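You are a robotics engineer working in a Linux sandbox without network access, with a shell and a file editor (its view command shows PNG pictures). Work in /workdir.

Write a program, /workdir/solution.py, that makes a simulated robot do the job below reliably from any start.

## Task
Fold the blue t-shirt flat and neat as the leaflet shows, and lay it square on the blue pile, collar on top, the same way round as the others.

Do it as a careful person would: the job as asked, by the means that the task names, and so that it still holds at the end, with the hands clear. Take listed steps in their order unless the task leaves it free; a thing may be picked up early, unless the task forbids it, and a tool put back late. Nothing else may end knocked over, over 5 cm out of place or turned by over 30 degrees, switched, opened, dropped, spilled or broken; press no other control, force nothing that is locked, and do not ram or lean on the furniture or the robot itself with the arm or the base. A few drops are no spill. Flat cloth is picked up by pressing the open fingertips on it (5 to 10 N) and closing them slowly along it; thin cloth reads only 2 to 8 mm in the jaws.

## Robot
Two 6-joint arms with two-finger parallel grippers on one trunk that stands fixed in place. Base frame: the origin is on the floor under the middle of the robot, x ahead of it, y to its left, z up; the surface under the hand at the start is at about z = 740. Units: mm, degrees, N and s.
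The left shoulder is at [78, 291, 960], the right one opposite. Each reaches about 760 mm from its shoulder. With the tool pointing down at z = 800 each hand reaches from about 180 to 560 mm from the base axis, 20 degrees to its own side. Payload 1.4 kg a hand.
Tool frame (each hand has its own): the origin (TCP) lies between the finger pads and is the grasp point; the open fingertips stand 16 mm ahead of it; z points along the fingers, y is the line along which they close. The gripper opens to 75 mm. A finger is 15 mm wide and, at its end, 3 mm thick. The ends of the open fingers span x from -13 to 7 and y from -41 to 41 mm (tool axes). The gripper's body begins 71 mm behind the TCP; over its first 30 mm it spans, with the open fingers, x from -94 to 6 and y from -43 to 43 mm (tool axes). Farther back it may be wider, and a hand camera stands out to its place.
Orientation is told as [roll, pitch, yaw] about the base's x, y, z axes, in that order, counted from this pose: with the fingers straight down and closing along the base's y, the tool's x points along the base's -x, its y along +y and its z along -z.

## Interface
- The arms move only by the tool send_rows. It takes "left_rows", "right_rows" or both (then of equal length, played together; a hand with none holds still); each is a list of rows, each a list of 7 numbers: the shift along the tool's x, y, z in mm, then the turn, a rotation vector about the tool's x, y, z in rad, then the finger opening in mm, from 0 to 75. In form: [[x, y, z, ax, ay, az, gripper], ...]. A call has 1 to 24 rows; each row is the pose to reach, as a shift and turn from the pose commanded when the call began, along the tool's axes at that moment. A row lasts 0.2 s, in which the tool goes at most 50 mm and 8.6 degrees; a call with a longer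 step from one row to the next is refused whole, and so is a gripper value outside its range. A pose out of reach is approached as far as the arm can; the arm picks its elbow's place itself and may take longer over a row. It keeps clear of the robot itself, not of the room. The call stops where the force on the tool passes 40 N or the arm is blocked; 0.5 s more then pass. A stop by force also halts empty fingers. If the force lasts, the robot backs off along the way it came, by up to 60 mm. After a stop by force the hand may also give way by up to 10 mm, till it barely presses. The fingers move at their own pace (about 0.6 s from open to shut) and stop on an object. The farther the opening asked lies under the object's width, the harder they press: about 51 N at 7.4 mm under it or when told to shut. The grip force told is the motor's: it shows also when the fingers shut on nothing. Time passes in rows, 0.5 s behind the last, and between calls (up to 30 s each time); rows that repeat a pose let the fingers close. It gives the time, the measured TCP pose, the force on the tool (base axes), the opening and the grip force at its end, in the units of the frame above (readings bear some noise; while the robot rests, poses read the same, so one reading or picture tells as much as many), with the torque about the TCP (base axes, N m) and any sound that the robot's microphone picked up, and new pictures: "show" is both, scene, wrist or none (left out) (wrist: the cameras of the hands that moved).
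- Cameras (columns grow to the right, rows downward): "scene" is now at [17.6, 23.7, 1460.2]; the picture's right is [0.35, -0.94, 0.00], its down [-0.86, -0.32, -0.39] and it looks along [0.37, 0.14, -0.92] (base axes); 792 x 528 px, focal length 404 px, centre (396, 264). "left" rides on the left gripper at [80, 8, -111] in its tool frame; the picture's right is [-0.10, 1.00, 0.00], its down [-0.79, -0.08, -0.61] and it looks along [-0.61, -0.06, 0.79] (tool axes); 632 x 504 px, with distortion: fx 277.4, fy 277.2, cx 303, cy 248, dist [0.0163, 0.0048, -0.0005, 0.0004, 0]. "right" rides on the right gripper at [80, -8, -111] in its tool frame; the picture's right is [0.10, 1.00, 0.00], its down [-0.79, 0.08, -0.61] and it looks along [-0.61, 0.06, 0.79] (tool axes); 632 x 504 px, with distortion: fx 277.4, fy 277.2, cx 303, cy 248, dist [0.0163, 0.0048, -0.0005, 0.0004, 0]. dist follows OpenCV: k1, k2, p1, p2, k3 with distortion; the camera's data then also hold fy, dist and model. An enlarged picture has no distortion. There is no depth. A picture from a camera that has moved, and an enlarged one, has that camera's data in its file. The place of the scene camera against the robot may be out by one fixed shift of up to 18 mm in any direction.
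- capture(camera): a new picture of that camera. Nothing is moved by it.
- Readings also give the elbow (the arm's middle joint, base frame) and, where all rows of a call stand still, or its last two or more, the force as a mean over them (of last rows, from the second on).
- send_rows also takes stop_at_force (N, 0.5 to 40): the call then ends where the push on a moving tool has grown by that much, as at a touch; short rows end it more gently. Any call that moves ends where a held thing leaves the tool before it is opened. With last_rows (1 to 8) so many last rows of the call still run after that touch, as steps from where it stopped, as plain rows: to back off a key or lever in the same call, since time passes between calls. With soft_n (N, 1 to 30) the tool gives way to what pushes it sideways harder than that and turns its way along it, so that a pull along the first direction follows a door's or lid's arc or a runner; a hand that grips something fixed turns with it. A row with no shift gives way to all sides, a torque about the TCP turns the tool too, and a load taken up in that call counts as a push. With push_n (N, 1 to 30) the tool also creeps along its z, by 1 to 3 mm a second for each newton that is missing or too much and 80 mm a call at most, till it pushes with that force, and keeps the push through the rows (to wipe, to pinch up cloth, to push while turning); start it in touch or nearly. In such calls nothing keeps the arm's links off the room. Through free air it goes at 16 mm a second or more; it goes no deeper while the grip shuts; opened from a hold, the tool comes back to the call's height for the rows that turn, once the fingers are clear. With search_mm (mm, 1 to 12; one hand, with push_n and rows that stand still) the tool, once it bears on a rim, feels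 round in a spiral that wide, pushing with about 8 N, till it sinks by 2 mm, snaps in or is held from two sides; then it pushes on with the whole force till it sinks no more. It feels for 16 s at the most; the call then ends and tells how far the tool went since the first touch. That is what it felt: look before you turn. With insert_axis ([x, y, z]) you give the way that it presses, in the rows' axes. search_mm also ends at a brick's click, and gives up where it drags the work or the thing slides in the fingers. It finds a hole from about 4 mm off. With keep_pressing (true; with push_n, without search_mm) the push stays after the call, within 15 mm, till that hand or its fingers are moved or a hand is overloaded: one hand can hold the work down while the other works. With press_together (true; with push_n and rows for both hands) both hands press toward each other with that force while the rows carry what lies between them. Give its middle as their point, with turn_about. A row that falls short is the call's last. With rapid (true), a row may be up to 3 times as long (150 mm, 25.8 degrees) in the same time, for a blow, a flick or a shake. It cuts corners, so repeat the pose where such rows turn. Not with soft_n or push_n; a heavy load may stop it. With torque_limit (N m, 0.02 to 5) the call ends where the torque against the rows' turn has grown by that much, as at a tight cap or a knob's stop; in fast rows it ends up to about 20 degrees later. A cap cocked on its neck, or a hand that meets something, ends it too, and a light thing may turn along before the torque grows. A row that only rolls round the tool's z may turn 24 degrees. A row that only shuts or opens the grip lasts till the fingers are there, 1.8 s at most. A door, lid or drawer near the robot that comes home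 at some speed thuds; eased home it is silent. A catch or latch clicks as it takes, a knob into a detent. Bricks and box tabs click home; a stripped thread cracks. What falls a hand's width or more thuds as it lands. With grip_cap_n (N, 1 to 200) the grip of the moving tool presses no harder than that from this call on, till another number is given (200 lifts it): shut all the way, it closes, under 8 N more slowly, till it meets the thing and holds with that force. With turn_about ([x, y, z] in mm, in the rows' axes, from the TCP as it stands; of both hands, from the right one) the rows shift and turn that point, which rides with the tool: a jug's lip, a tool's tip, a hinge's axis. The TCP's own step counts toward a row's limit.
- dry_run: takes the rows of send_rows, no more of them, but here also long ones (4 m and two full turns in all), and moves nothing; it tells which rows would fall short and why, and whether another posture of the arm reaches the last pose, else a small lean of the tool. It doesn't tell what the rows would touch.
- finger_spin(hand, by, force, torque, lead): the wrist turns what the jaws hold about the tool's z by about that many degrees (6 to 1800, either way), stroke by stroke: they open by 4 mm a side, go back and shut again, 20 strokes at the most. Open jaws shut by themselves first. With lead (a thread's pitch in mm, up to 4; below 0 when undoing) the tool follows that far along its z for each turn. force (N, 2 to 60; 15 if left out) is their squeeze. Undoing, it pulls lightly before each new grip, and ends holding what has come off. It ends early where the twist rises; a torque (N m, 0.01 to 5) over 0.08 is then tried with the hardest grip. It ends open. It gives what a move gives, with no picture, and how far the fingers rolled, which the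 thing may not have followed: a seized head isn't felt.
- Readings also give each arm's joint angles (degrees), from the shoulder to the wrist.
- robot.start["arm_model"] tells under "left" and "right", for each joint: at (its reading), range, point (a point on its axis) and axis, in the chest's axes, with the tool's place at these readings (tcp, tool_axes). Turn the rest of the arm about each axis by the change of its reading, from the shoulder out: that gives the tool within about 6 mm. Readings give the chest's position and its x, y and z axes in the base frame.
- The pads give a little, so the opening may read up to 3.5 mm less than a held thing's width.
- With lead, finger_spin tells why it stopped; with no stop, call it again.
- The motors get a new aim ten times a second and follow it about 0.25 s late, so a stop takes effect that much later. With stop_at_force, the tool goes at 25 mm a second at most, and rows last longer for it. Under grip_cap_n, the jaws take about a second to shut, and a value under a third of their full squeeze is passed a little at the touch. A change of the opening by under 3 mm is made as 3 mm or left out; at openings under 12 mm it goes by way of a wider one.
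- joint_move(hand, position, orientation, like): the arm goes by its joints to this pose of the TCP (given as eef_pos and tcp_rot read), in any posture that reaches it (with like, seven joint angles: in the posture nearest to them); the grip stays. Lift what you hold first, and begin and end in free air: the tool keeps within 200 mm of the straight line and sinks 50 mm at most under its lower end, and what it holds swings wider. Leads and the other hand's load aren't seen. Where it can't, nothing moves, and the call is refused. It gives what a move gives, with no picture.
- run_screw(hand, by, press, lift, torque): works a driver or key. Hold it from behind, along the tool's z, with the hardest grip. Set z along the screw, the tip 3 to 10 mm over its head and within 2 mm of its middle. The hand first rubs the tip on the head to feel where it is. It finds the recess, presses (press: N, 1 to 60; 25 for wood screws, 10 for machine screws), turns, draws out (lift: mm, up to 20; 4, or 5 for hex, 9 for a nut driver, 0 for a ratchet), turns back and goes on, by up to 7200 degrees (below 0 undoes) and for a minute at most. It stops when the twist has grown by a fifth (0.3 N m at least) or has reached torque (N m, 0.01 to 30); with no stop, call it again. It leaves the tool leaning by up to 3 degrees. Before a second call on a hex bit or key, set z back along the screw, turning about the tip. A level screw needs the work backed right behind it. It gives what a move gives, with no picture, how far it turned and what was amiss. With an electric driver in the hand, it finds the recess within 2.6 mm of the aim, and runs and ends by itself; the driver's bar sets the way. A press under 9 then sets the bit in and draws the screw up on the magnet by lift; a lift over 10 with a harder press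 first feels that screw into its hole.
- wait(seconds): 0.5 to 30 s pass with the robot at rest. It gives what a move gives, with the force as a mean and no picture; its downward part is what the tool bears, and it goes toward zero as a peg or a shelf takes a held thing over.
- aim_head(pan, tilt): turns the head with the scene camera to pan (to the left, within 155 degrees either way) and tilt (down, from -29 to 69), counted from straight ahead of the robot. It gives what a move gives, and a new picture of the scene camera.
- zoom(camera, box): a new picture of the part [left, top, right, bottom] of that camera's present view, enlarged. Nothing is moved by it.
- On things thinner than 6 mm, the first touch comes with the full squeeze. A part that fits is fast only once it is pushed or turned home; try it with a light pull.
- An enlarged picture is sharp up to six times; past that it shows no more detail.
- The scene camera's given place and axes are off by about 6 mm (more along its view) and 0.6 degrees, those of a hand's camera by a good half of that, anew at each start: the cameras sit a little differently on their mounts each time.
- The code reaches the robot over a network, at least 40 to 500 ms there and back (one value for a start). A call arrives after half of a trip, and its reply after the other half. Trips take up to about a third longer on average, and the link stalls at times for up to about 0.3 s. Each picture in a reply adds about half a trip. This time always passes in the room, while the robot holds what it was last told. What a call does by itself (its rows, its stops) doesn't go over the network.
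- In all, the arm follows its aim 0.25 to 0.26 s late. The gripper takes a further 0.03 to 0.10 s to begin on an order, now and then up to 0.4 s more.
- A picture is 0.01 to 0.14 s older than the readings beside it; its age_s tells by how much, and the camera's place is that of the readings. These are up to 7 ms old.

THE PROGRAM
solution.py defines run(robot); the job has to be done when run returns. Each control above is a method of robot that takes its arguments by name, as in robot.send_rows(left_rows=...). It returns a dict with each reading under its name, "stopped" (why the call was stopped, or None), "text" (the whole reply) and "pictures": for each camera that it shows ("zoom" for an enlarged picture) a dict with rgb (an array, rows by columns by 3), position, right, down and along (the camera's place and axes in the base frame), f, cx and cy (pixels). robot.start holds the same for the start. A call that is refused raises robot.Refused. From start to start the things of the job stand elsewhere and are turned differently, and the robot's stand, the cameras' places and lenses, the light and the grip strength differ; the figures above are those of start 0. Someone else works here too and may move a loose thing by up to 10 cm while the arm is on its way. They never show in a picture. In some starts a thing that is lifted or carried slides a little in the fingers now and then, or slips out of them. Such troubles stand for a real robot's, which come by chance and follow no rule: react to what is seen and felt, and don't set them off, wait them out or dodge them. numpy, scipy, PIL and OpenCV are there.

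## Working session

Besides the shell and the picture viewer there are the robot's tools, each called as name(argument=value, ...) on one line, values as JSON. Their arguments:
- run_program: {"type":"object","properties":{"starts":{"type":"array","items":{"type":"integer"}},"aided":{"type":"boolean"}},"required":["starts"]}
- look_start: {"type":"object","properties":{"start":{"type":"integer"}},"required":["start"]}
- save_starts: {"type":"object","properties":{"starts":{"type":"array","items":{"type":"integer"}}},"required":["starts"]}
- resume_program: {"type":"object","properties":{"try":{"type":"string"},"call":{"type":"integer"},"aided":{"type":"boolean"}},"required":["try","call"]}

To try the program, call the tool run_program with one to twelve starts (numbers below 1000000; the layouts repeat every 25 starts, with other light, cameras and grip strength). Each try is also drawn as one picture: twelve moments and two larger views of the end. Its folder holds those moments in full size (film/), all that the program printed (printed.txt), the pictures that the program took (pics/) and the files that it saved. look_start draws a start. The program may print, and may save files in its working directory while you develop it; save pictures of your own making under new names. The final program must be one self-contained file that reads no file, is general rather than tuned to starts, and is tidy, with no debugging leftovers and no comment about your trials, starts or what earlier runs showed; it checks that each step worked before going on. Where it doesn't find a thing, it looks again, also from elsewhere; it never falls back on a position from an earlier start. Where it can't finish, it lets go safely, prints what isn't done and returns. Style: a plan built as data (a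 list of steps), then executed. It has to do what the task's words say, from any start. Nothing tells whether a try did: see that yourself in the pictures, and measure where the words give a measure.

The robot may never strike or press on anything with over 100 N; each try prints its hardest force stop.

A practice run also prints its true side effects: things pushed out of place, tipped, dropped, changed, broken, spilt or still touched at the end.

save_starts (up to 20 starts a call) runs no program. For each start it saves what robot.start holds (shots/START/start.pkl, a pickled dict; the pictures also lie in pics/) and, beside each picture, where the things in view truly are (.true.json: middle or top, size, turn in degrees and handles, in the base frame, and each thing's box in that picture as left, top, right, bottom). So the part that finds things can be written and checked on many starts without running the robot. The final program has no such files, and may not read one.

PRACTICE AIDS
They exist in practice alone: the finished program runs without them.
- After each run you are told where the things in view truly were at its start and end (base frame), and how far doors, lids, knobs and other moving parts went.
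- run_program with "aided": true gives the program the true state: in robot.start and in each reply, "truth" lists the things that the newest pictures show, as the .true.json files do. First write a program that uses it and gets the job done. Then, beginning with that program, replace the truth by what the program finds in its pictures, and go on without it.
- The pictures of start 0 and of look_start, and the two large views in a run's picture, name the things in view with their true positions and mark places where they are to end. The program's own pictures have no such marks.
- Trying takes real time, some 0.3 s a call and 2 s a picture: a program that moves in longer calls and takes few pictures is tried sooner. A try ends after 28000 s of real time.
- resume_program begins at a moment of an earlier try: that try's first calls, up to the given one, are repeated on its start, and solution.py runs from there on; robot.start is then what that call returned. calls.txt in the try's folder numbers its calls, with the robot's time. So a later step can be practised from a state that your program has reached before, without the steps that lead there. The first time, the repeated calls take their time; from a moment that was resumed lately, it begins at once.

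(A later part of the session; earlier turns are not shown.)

View /workdir/pics/m.png

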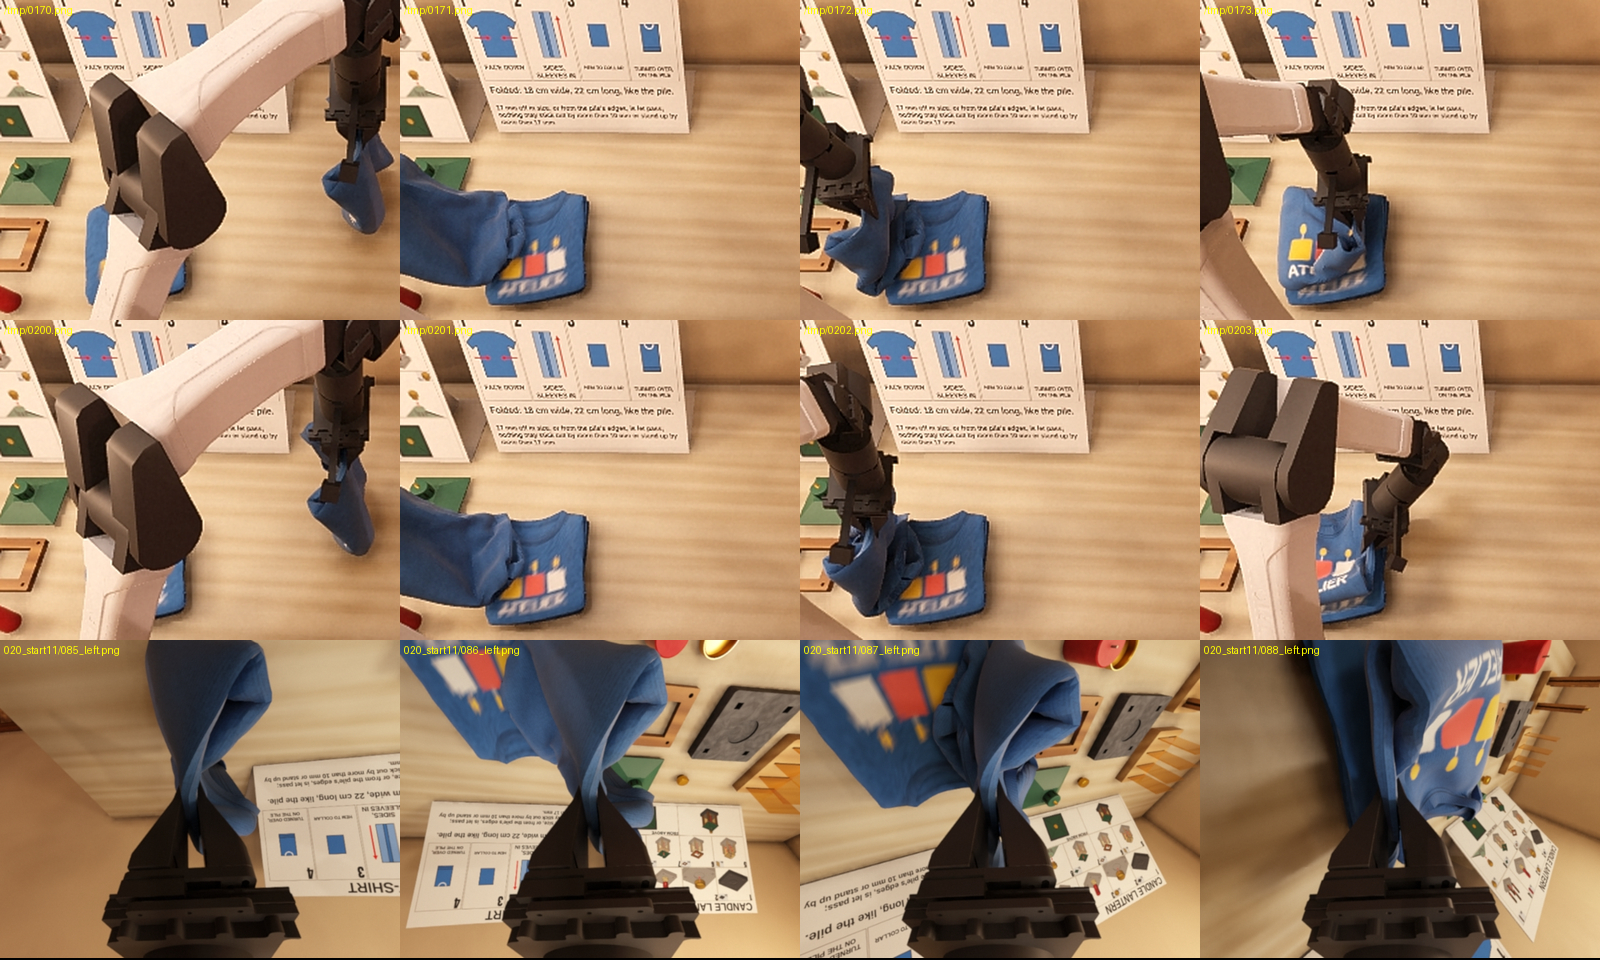

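```bash
cd /workdir/src; wc -l *.py; cat a_core.py
```

```text
  297 a_core.py
  198 b_see.py
  374 c_job.py
   46 dev_head.py
   35 fake.py
   16 mk.py
   14 pin.py
   28 sheet.py
 1008 total
from collections import namedtuple

import numpy as np
import cv2
from scipy.spatial.transform import Rotation

HANDS = ("left", "right")
SIDE = {"left": 1, "right": -1}
OTHER = {"left": "right", "right": "left"}
UP = np.array([0.0, 0.0, 1.0])
DOWN = np.diag([-1.0, 1.0, -1.0])   # tool axes with the fingers straight down
TABLE = 740.0
TIP = 16.0                          # fingertips ahead of the TCP


class Failed(Exception):
    """A step could not be done."""


def vec(*a):
    return np.array(a, float)


def dot(a, b):
    return (a * b).sum(-1)


def heading(deg):
    return vec(np.cos(np.radians(deg)), np.sin(np.radians(deg)), 0)


def wrap(deg, period=360.0):
    return (deg + period / 2) % period - period / 2


def ori(yaw=0.0, tilt=0.0, spin=0.0):
    """Tool axes: fingers down, spun about themselves, tilted to point ahead, then turned by yaw."""
    a = np.stack(np.broadcast_arrays(yaw, -np.asarray(tilt), spin), -1)
    m = Rotation.from_euler("ZYZ", a.reshape(-1, 3), degrees=True).as_matrix()
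    return m.reshape(a.shape[:-1] + (3, 3)) @ DOWN


def turn(axis, deg):
    return Rotation.from_rotvec(np.radians(deg) * np.asarray(axis, float)).as_matrix()


def angle_between(a, b):
    return np.degrees(np.arccos(np.clip(((a * b).sum((-1, -2)) - 1) / 2, -1, 1)))


def blend(a, b, shares):
    """Orientations on the way from a to b (b may be a stack); the shares come last."""
    w = Rotation.from_matrix((a.T @ b).reshape(-1, 3, 3)).as_rotvec()
    w = w[:, None] * np.asarray(shares, float)[:, None]
    return (a @ Rotation.from_rotvec(w.reshape(-1, 3)).as_matrix()).reshape(b.shape[:-2] + (-1, 3, 3))


# ---------------------------------------------------------------- the arms' shape

SHOULDER_OUT, UPPER, FORE, FORE_UP, WRIST = 20.0, 264.0, 245.0, 60.0, 74.0
WRIST_IN_TOOL = vec(-44.3, 0, -166.3 - TIP)
PLATE = (vec(-200, -440, 700), vec(166, 440, 840))      # the stand that carries both arms
HAND_BALLS = np.array([[97, 0, -128, 24], [50, 0, -132, 12], [-15, -22, -102, 24], [-15, 22, -102, 24],
                       [-72, -22, -102, 24], [-72, 22, -102, 24], [-20, -32, -76, 18], [-20, 32, -76, 18],
                       [-44, 0, -141, 36], [-44, 0, -182, 38], [-10, 0, -40, 14]], float)
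RADII = np.r_[50, 50, 42, 42, 42, 45, 55, 50, 50, 45, 40, 40, 40, 36, 36, HAND_BALLS[:, 3]]
OUTER = slice(8, None)                                  # forearm, wrist and hand


def arm_base(hand):
    return vec(60, 300 * SIDE[hand], 960)


def posture(hand, tip, axes):
    """Elbow-up solution: joint angles, margin to the joints' ends and balls that cover the arm."""
    tip, x = np.broadcast_arrays(tip, axes[..., 0])
    axes = np.broadcast_to(axes, tip.shape + (3,))
    y, z = axes[..., 1], axes[..., 2]
    base = arm_base(hand)
    wrist = tip + axes @ WRIST_IN_TOOL
    q1 = np.arctan2(wrist[..., 1] - base[1], wrist[..., 0] - base[0])
    out = np.stack([np.cos(q1), np.sin(q1), 0 * q1], -1)
    side = np.cross(UP, out)
    link = z - dot(z, side)[..., None] * side
    link /= np.linalg.norm(link, axis=-1, keepdims=True) + 1e-9
    back = np.cross(link, side)
    shoulder, pitch = base + SHOULDER_OUT * out, wrist - WRIST * link
    far, high = dot(pitch - shoulder, out), (pitch - shoulder)[..., 2]
    span, fore = np.hypot(far, high), np.hypot(FORE, FORE_UP)
    a = np.arctan2(high, far) + np.arccos(np.clip((UPPER**2 + span**2 - fore**2) / (2 * UPPER * span), -1, 1))
    elbow = shoulder + UPPER * (np.cos(a)[..., None] * out + np.sin(a)[..., None] * UP)
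    b = np.arctan2((pitch - elbow)[..., 2], dot(pitch - elbow, out)) - np.arctan2(FORE_UP, FORE)
    q = np.degrees(np.stack([q1, np.pi / 2 - a, a - b, b - np.arctan2(link[..., 2], dot(link, out)),
                             np.arcsin(np.clip(dot(z, side), -1, 1)),
                             np.arctan2(dot(y, back), -dot(x, back))], -1))
    margin = np.minimum((vec(140, 88, 175, 88, 88, 118) - abs(q)).min(-1), (UPPER + fore - span) / 1.5)
    crook = elbow + FORE_UP * (np.cos(b)[..., None] * UP - np.sin(b)[..., None] * out)
    balls = [base - 70 * UP + 0 * out]
    balls += [shoulder + (elbow - shoulder) * t for t in np.linspace(0, 1, 6)]
    balls += [crook + (pitch - crook) * t for t in np.linspace(0, 1, 6)]
    balls += [wrist + 40 * back, wrist + 70 * back]
    on_hand = tip[..., None, :] + np.einsum("...ij,kj->...ki", axes, HAND_BALLS[:, :3])
    return q, margin, np.concatenate([np.stack(balls, -2), on_hand], -2)


def pose_at(hand, q):
    """Fingertip and tool axes at these joint angles."""
    out, side = heading(q[0]), heading(q[0] + 90)
    upper, fore, link = (turn(side, d) @ out for d in (q[1] - 90, q[1] + q[2] - 90, q[1] + q[2] + q[3] - 90))
    back = np.cross(link, side)
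    z = turn(back, q[4]) @ link
    x = turn(z, q[5]) @ -back
    axes = np.stack([x, np.cross(z, x), z], -1)
    wrist = (arm_base(hand) + SHOULDER_OUT * out + UPPER * upper + FORE * fore
             + FORE_UP * np.cross(fore, side) + WRIST * link)
    return wrist - axes @ WRIST_IN_TOOL, axes


def box_gap(points, low, high):
    return np.linalg.norm(np.maximum(np.maximum(low - points, points - high), 0), axis=-1)


def arm_gap(a, b):
    gaps = np.linalg.norm(a[..., :, None, :] - b[..., None, :, :], axis=-1) - RADII[:, None] - RADII
    return gaps.min((-1, -2))


def grid(*ranges):
    return [g.ravel() for g in np.meshgrid(*ranges, indexing="ij")]


class Arms:
    """Moves both hands along fingertip paths that are checked against the robot and the room."""

    def __init__(self, robot):
        self.robot, self.last = robot, robot.start
        self.aim = {h: self.measured(h) for h in HANDS}
        self.gap = {h: min(75.0, self.last[h + "_finger_gap"]) for h in HANDS}
        self.obstacles = {}

    def measured(self, hand):
        axes = Rotation.from_euler("xyz", self.last[hand + "_tcp_rot"], degrees=True).as_matrix() @ DOWN
        return np.array(self.last[hand + "_eef_pos"]) + TIP * axes[:, 2], axes

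    def balls(self, hand):
        return posture(hand, *self.aim[hand])[2]

    def slack(self, hand, tip, axes):
        """Least room to spare (0 is just enough) to joint ends, stand, table and other things."""
        _, margin, balls = posture(hand, tip, axes)
        outer, radii = balls[..., OUTER, :], RADII[OUTER]
        room = [3 * (margin - 3), (box_gap(outer, *PLATE) - radii).min(-1) - 12,
                (outer[..., :-1, 2] - radii[:-1]).min(-1) - TABLE - 12]
        for centre, frame, half in self.obstacles.values():
            room.append((box_gap((outer - centre) @ frame, -half, half) - radii)[..., :-1].min(-1) - 10)
        return np.min(room, 0), balls

    def choose(self, hand, tips, options, cost, other=None):
        """Index and spare room of the best run of orientations (one per tip): cheap and roomy."""
        order = np.argsort(cost)
        best = (np.inf, None, None)
        for i in range(0, len(order), 100):
            part = order[i:i + 100]
            if cost[part[0]] >= best[0]:
                break
            room, balls = self.slack(hand, tips[part] if tips.ndim == 3 else tips, options[part])
            room = room.min(-1)
            if other is not None:
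                keep = room > -25
                room[keep] = np.minimum(room[keep], (arm_gap(balls[keep], other).min(-1) - 20) / 2)
            total = cost[part] + 0.6 * np.maximum(18 - room, 0) + 20 * np.maximum(-room, 0)
            best = min(best, (total.min(), part[total.argmin()], room[total.argmin()]), key=lambda b: b[0])
        return best[1:]

    def move(self, paths, step=30.0, hold=0, **options):
        """Play {hand: [(tip, axes, gap), ...]} together; None keeps a value. True if played in full."""
        now = {h: (*self.aim[h], self.gap[h]) for h in paths}
        poses = {h: [] for h in paths}
        for goals in zip(*paths.values()):
            goal = {h: tuple(o if n is None else n for n, o in zip(g, now[h])) for h, g in zip(paths, goals)}
            n = int(np.ceil(max(max(np.linalg.norm(goal[h][0] - now[h][0]) / step,
                                    angle_between(goal[h][1], now[h][1]) / 7.5, 1) for h in paths) - 1e-3))
            shares = np.arange(1, n + 1) / n
            for h in paths:
                (p0, r0, g0), (p1, r1, g1) = now[h], goal[h]
                poses[h] += [(p0 + (p1 - p0) * s, r, g0 + (g1 - g0) * s)
                             for s, r in zip(shares, blend(r0, r1, shares))]
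            now = goal
        for h in paths:
            poses[h] += poses[h][-1:] * hold
        rows = {h + "_rows": [self.row(h, *p) for p in poses[h][:24]] for h in paths}
        self.last = self.robot.send_rows(**rows, **options)
        for h in paths:
            tip, axes, self.gap[h] = poses[h][:24][-1]
            self.aim[h] = (tip, axes)
        trace(self, paths)  # DEV
        for h in paths:
            if self.last["stopped"] or any(key.startswith(h + " hand out of reach") for key in self.last):
                self.aim[h] = self.measured(h)
        if self.last["stopped"]:
            return False
        rest = {h: poses[h][24:] for h in paths if poses[h][24:]}
        return not rest or self.move(rest, step + 1, **options)

    def row(self, hand, tip, axes, gap):
        tip0, axes0 = self.aim[hand]
        shift = axes0.T @ ((tip - TIP * axes[:, 2]) - (tip0 - TIP * axes0[:, 2]))
        spin = Rotation.from_matrix(axes0.T @ axes).as_rotvec()
        return [*map(float, shift), *map(float, spin), float(np.clip(gap, 0, 75))]

    def shift(self, by, gap=None, **options):
        return self.move({h: [(self.aim[h][0] + d, None, gap)] for h, d in by.items()}, **options)

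    def course(self, tips, wanted, shares=None):
        """Poses along {hand: tips}, in which each tool turns as near to its wanted axes as there is room."""
        turns = np.stack(grid(*[np.arange(-75, 76, 15.0)] * 3), -1)
        turns = turns[np.linalg.norm(turns, axis=1) <= 100]
        hands, poses = list(tips), {}
        balls = {h: None if h in tips else self.balls(h) for h in HANDS}
        for h in hands + hands[:-1]:
            ends = Rotation.from_rotvec(np.radians(turns)).as_matrix() @ wanted[h]
            options = blend(self.aim[h][1], ends, np.linspace(0, 1, len(tips[h]) + 1)[1:] if shares is None else shares)
            i, room = self.choose(h, tips[h], options, np.linalg.norm(turns, axis=1), balls[OTHER[h]])
            log("course", h, turns[i], "room", round(room))  # DEV
            balls[h] = posture(h, tips[h], options[i])[2]
            poses[h] = [(tip, axes, None) for tip, axes in zip(tips[h], options[i])]
        return poses

    def lift(self, hands, height=55.0):
        tips = {h: self.aim[h][0] + np.outer([0.5, 1], height * UP) for h in hands}
        return self.move(self.course(tips, {h: self.aim[h][1] for h in hands}), step=20)

    def press(self, hands, force=4.5):
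        """Lower the fingertips till each hand bears on what lies below."""
        free = {h: self.last[h + "_force"][2] for h in hands}
        for _ in range(14):
            load = {h: self.last[h + "_force"][2] - free[h] for h in hands}
            hands = [h for h in hands if load[h] < force]
            if not hands:
                return
            self.shift({h: -(3.0 if load[h] < 2 else 1.5) * UP for h in hands})
        raise Failed("the fingertips did not meet the table")

    def holds(self, hand):
        return self.gap[hand] == 0 and self.last[hand + "_finger_gap"] > 0.7

    def routes(self, hand, goal, count=12):
        """Ways to the goal by the joints, straight or by a raised pose, the shortest first."""
        q0, q1 = posture(hand, *self.aim[hand])[0], posture(hand, *goal)[0]
        stations = [[]]
        for reach, height, tilt in ((330, 900, 10), (420, 900, 20), (280, 960, 5), (480, 950, 35)):
            def raised(q, spin):
                tip = (arm_base(hand) + reach * heading(q[0])) * vec(1, 1, 0) + height * UP
                return np.r_[posture(hand, tip, ori(q[0], tilt))[0][:5], spin]
            stations += [[raised((q0 + q1) / 2, (q0[5] + q1[5]) / 2)], [raised(q1, q1[5])], [raised(q0, q0[5])],
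                         [raised(q0, q0[5]), raised(q1, q1[5])]]
        found = []
        for via in stations:
            knots = np.array([q0, *via, q1])
            length = np.r_[0, np.cumsum(np.linalg.norm(np.diff(knots, axis=0) * vec(2, 1, 1, .6, .6, .4), axis=1) + 1e-6)]
            at = np.linspace(0, length[-1], count + 1)[1:]
            poses = [pose_at(hand, q) for q in np.stack([np.interp(at, length, k) for k in knots.T], -1)]
            tips, axes = np.array([p[0] for p in poses]), np.array([p[1] for p in poses])
            room, balls = self.slack(hand, tips, axes)
            floor = min(self.aim[hand][0][2], goal[0][2], TABLE + 110) - 4
            ends = min(self.slack(hand, *self.aim[hand])[0], room[-1], 0)
            found.append((min(room.min() - ends + 3, tips[:, 2].min() - floor, 0), length[-1], poses, balls))
        return sorted(found, key=lambda r: (-r[0], r[1]))

    def travel(self, goals, gap=None, tries=3):
        """Take the hands through free air to {hand: (tip, axes)}, together where that is clear."""
        goals = {h: g for h, g in goals.items()
                 if np.linalg.norm(g[0] - self.aim[h][0]) > 1 or angle_between(g[1], self.aim[h][1]) > 1}
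        if not goals:
            return
        ways = {h: self.routes(h, g)[:4] if (g := goals.get(h)) else [(0, 0, None, self.balls(h)[None])]
                for h in HANDS}
        plans = []
        for a in ways["left"]:
            for b in ways["right"]:
                for extra, order, pairs in (
                        (0, [HANDS], [(a[3], b[3])]),
                        (100, [HANDS[:1], HANDS[1:]], [(a[3], self.balls("right")), (a[3][-1], b[3])]),
                        (100, [HANDS[1:], HANDS[:1]], [(self.balls("left"), b[3]), (a[3], b[3][-1])])):
                    room = min(a[0], b[0], *(arm_gap(*p).min() - 15 for p in pairs))
                    plans.append((-room, a[1] + b[1] + extra, order, {"left": a[2], "right": b[2]}))
        lack, _, order, poses = min(plans, key=lambda p: p[:2])
        if lack > 0 or len(order) > 1: log("travel lack", lack, order)  # DEV
        if lack > 12:
            raise Failed("no clear way for the arms")
        for group in order:
            paths = {h: [(*p, (gap or {}).get(h)) for p in poses[h]] for h in group if h in goals}
            if paths and not self.move(paths, step=45):
                if tries == 1:
                    raise Failed("an arm was stopped on its way")
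                self.lift(list(paths), 30)
                return self.travel(goals, gap, tries - 1)
```

```bash
cd /workdir/src; cat b_see.py
```

```text
# ---------------------------------------------------------------- the shirt's shape

class Spot:
    """A place on the table with a direction: u runs from hem to collar, v to the left of that."""

    def __init__(self, point, angle):
        self.point, self.angle = vec(point[0], point[1], TABLE), float(angle)
        self.u, self.v = heading(angle), heading(angle + 90)

    def at(self, u, v=0.0, z=0.0):
        return self.point + sum(np.multiply.outer(*pair) for pair in ((u, self.u), (v, self.v), (z, UP)))

    def moved(self, u, v=0.0, by=0.0):
        return Spot(self.at(u, v), self.angle + by)

    def local(self, point):
        return (point - self.point) @ self.u, (point - self.point) @ self.v

    def corners(self, u, v, z=0.0):
        return self.at(*grid([-u, u], [-v, v], [0, z]))

    def __repr__(self):  # DEV
        return f"Spot(({self.point[0]:.1f},{self.point[1]:.1f}),{self.angle:.1f})"  # DEV


def polyline(corners, step=8.0):
    corners = np.array(corners, float)
    return np.concatenate([np.linspace(a, b, int(np.linalg.norm(b - a) / step) + 1, endpoint=False)
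                           for a, b in zip(corners, corners[1:])])


NECK = 434.0                        # from the hem to the back of the neck
LEFT_HALF = polyline([(0, 0), (0, 166), (260, 165), (247, 200), (337, 256), (404, 137), (431, 72),
                      (445, 52), (436, 30), (NECK, 0)])
OUTLINE = np.r_[LEFT_HALF, LEFT_HALF * (1, -1)]
BLUE, YELLOW, RED, WHITE = range(4)
PRINT = np.array([(u, v + middle, ink) for ink, middle in ((YELLOW, 41), (RED, 0), (WHITE, -41))
                  for u in (-16, -6, 6, 16) for v in (-13, 0, 13)]
                 + [(u, v, YELLOW) for u in (34, 42) for v in (-40, 0, 40)]
                 + [(u, v + side, BLUE) for u in (27, 38) for v in (-40, 0, 40) for side in (-14, 14)]
                 + [(-24, v, BLUE) for v in range(-50, 51, 20)]
                 + [(u, v, BLUE) for u in (-12, 0, 12) for v in (-65, 65)], float)
PILE = (115.0, 95.0, 42.0)          # half length, half width and height
PRINT_TO_PILE = 48.0                # from the print of the top shirt to the pile's middle


# ---------------------------------------------------------------- seeing

def project(cam, points):
    d = points - cam["position"]
    depth = np.maximum(d @ cam["along"], 1.0)
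    return np.stack([cam["cx"] + cam["f"] * (d @ cam["right"]) / depth,
                     cam["cy"] + cam["f"] * (d @ cam["down"]) / depth], -1)


def cast(cam, pixels, z):
    """Where the rays through these pixels meet the height z."""
    rays = (cam["along"] + (pixels[..., :1] - cam["cx"]) / cam["f"] * cam["right"]
            + (pixels[..., 1:] - cam["cy"]) / cam["f"] * cam["down"])
    return cam["position"] + rays * ((z - cam["position"][2]) / rays[..., 2:])


def blue(rgb):
    c = cv2.GaussianBlur(rgb.astype(np.float32), (0, 0), 0.8)
    return (c[..., 2] - c[..., 0]) / (c[..., 2] + c[..., 0] + 25) > 0.06


def opened(mask, size):
    return cv2.morphologyEx(mask.astype(np.uint8), cv2.MORPH_OPEN, np.ones((size, size)))


def outlines(mask):
    return cv2.findContours(mask, cv2.RETR_EXTERNAL, cv2.CHAIN_APPROX_NONE)[0]


class View:
    """A picture redrawn as seen from above at one height; pixel [i, j] is i mm ahead, j to the left."""

    CORNER, SIZE = vec(100, -560, 0), (760, 1300)

    def __init__(self, cam, height):
        self.cam, self.z = cam, TABLE + height
        corners = np.array([[0, 0], [self.SIZE[1], 0], self.SIZE[::-1], [0, self.SIZE[0]]], np.float32)
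        pixels = project(cam, self.CORNER + np.c_[corners[:, ::-1], [self.z] * 4])
        warp = cv2.getPerspectiveTransform(pixels.astype(np.float32), corners)
        self.rgb = cv2.warpPerspective(cam["rgb"], warp, self.SIZE[::-1])
        mask = opened(blue(self.rgb), 3)
        self.blue = mask > 0
        self.cloth = cv2.drawContours(mask, outlines(mask), -1, 1, -1)
        self.hidden_to = cast(cam, project(cam, vec(PLATE[1][0], 0, PLATE[1][2])), self.z)[0] + 10

    def index(self, points):
        ij = np.clip(np.rint(points - self.CORNER)[..., :2], 0, np.array(self.SIZE) - 1).astype(int)
        return ij[..., 0], ij[..., 1]

    def without(self, pile):
        corners = pile.corners(PILE[0] + 12, PILE[1] + 12, PILE[2])
        seen = cast(self.cam, project(self.cam, corners), self.z) - self.CORNER
        cv2.fillConvexPoly(self.cloth, cv2.convexHull(seen[:, 1::-1].astype(np.int32)), 0)
        return self

    def piece(self):
        """Outline of the largest piece of cloth."""
        found = max(outlines(self.cloth), key=cv2.contourArea, default=None)
        if found is None or cv2.contourArea(found) < 20000:
            raise Failed("the shirt is not in sight")
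        return self.CORNER + np.c_[found[:, 0, ::-1], np.full(len(found), TABLE)]

    def reach(self, starts, direction, limit=480):
        """How far the cloth goes on from each start."""
        on = self.cloth[self.index(starts[..., None, :] + np.arange(limit)[:, None] * direction)]
        return on.argmin(-1) - 0.5

    def band(self, spot, stations):
        """The spot, set on the middle line of a band of cloth, and the band's widths at these stations."""
        for _ in range(2):
            left, right = (self.reach(spot.at(stations), s * spot.v) for s in (1, -1))
            slope, offset = np.polyfit(stations, (left - right) / 2, 1)
            spot = spot.moved(0, offset, np.degrees(np.arctan(slope)))
        return spot, left + right

    def match(self, score, marks, guess, reach, swing):
        """The spot near the guess where the marks (u, v, layer) gather the most score, and its mean."""
        layer, step, turn_step = marks[:, 2].astype(int), 6.0, 3.0
        for _ in range(4):
            dx, dy = grid(*[np.arange(-np.ceil(reach / step), np.ceil(reach / step) + 1) * step] * 2)
            shifts, best = np.c_[dx, dy, 0 * dx], (-np.inf, None)
            for by in np.arange(-np.ceil(swing / turn_step), np.ceil(swing / turn_step) + 1) * turn_step:
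                spot = guess.moved(0, 0, by)
                total = score[(layer, *self.index(spot.at(marks[:, 0], marks[:, 1]) + shifts[:, None]))].mean(1)
                if total.max() > best[0]:
                    best = (total.max(), Spot(spot.point + shifts[total.argmax()], spot.angle))
            guess, reach, swing, step, turn_step = best[1], 1.5 * step, 1.5 * turn_step, step / 2.5, turn_step / 2.5
        return guess, best[0]

    def match_outline(self, outline, guess, reach=60, swing=15):
        rim = self.cloth - cv2.erode(self.cloth, np.ones((3, 3), np.uint8))
        rim[:max(int(self.hidden_to - self.CORNER[0]), 0)] = 0
        near = np.maximum(1 - cv2.distanceTransform(1 - rim, cv2.DIST_L2, 3) / 9, 0)
        return self.match(near[None], np.c_[outline, np.zeros(len(outline))], guess, reach, swing)

    def inks(self):
        r, g, b = np.moveaxis(cv2.GaussianBlur(self.rgb.astype(np.float32), (0, 0), 1.0), -1, 0)
        inked = (cv2.morphologyEx(self.cloth, cv2.MORPH_CLOSE, np.ones((25, 25))) > 0) & ~self.blue & (r > 90)
        red = inked & (r - g > np.maximum(0.17 * r, g - b))
        yellow = inked & (g - b > np.maximum(0.2 * r, r - g))
        layers = [self.blue, yellow, red, inked & ~red & ~yellow]
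        return np.array([cv2.GaussianBlur(m.astype(np.float32), (0, 0), 3.0) for m in layers])

    def match_print(self, guess, reach, swing):
        """The three coloured blocks on the chest: the middle of the red one."""
        return self.match(self.inks(), PRINT, guess, reach, swing)

    def find_print(self):
        """The same, wherever it lies."""
        inks = self.inks()
        centres = cv2.connectedComponentsWithStats(opened(inks[RED] > 0.5, 9))[3][1:]
        found = [self.match(inks, PRINT, Spot(self.CORNER[:2] + c[::-1], 0), 12, 180) for c in centres]
        return max(found, key=lambda f: f[1], default=(None, 0))


class Eyes:
    """The head camera, with its place corrected by what it has seen."""

    def __init__(self, robot):
        self.robot, self.error, self.whole = robot, np.zeros(3), robot.start["pictures"]["scene"]

    def corrected(self, picture):
        cam = {key: np.asarray(picture[key]) for key in ("rgb", "right", "down", "along", "f", "cx", "cy")}
        return {**cam, "position": np.array(picture["position"], float) - self.error}

    def aim(self, pan, tilt):
        self.whole = self.robot.aim_head(pan=pan, tilt=tilt)["pictures"]["scene"]

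    def zoom(self, points):
        """An enlarged picture that takes in these points."""
        pixels, size = project(self.corrected(self.whole), points), np.array(self.whole["rgb"].shape[1::-1])
        half = min((np.ptp(pixels, axis=0) / size).max(), 1.0) * size / 2
        middle = np.clip((pixels.min(0) + pixels.max(0)) / 2, half, size - half)
        box = [int(round(edge)) for edge in np.r_[middle - half, middle + half]]
        return self.robot.zoom(camera="scene", box=box)["pictures"]["zoom"]

    def view(self, points, height):
        return View(self.corrected(self.zoom(points)), height)

    def fingertip_error(self, tip, axes):
        """How far from its reading a shut fingertip is seen, where it stands out against blue cloth."""
        cam = self.corrected(self.zoom(Spot(tip, 0).corners(55, 55) + (tip[2] - TABLE) * UP))
        rows, columns = np.nonzero(opened(~blue(cam["rgb"]), 5))
        seen = cast(cam, np.c_[columns, rows], tip[2]) - tip
        along = tip - cast(cam, project(cam, tip - 10 * axes[:, 2]), tip[2])
        seen = seen[np.linalg.norm(seen, axis=1) < 45]
        depth = seen @ along / np.linalg.norm(along)
        if len(seen) < 500 or depth.max() > 38:
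            return None
        return seen[depth > depth.max() - 2].mean(0) + vec(4.5, 1.7, 0)    # the edge that shows is the near one
```

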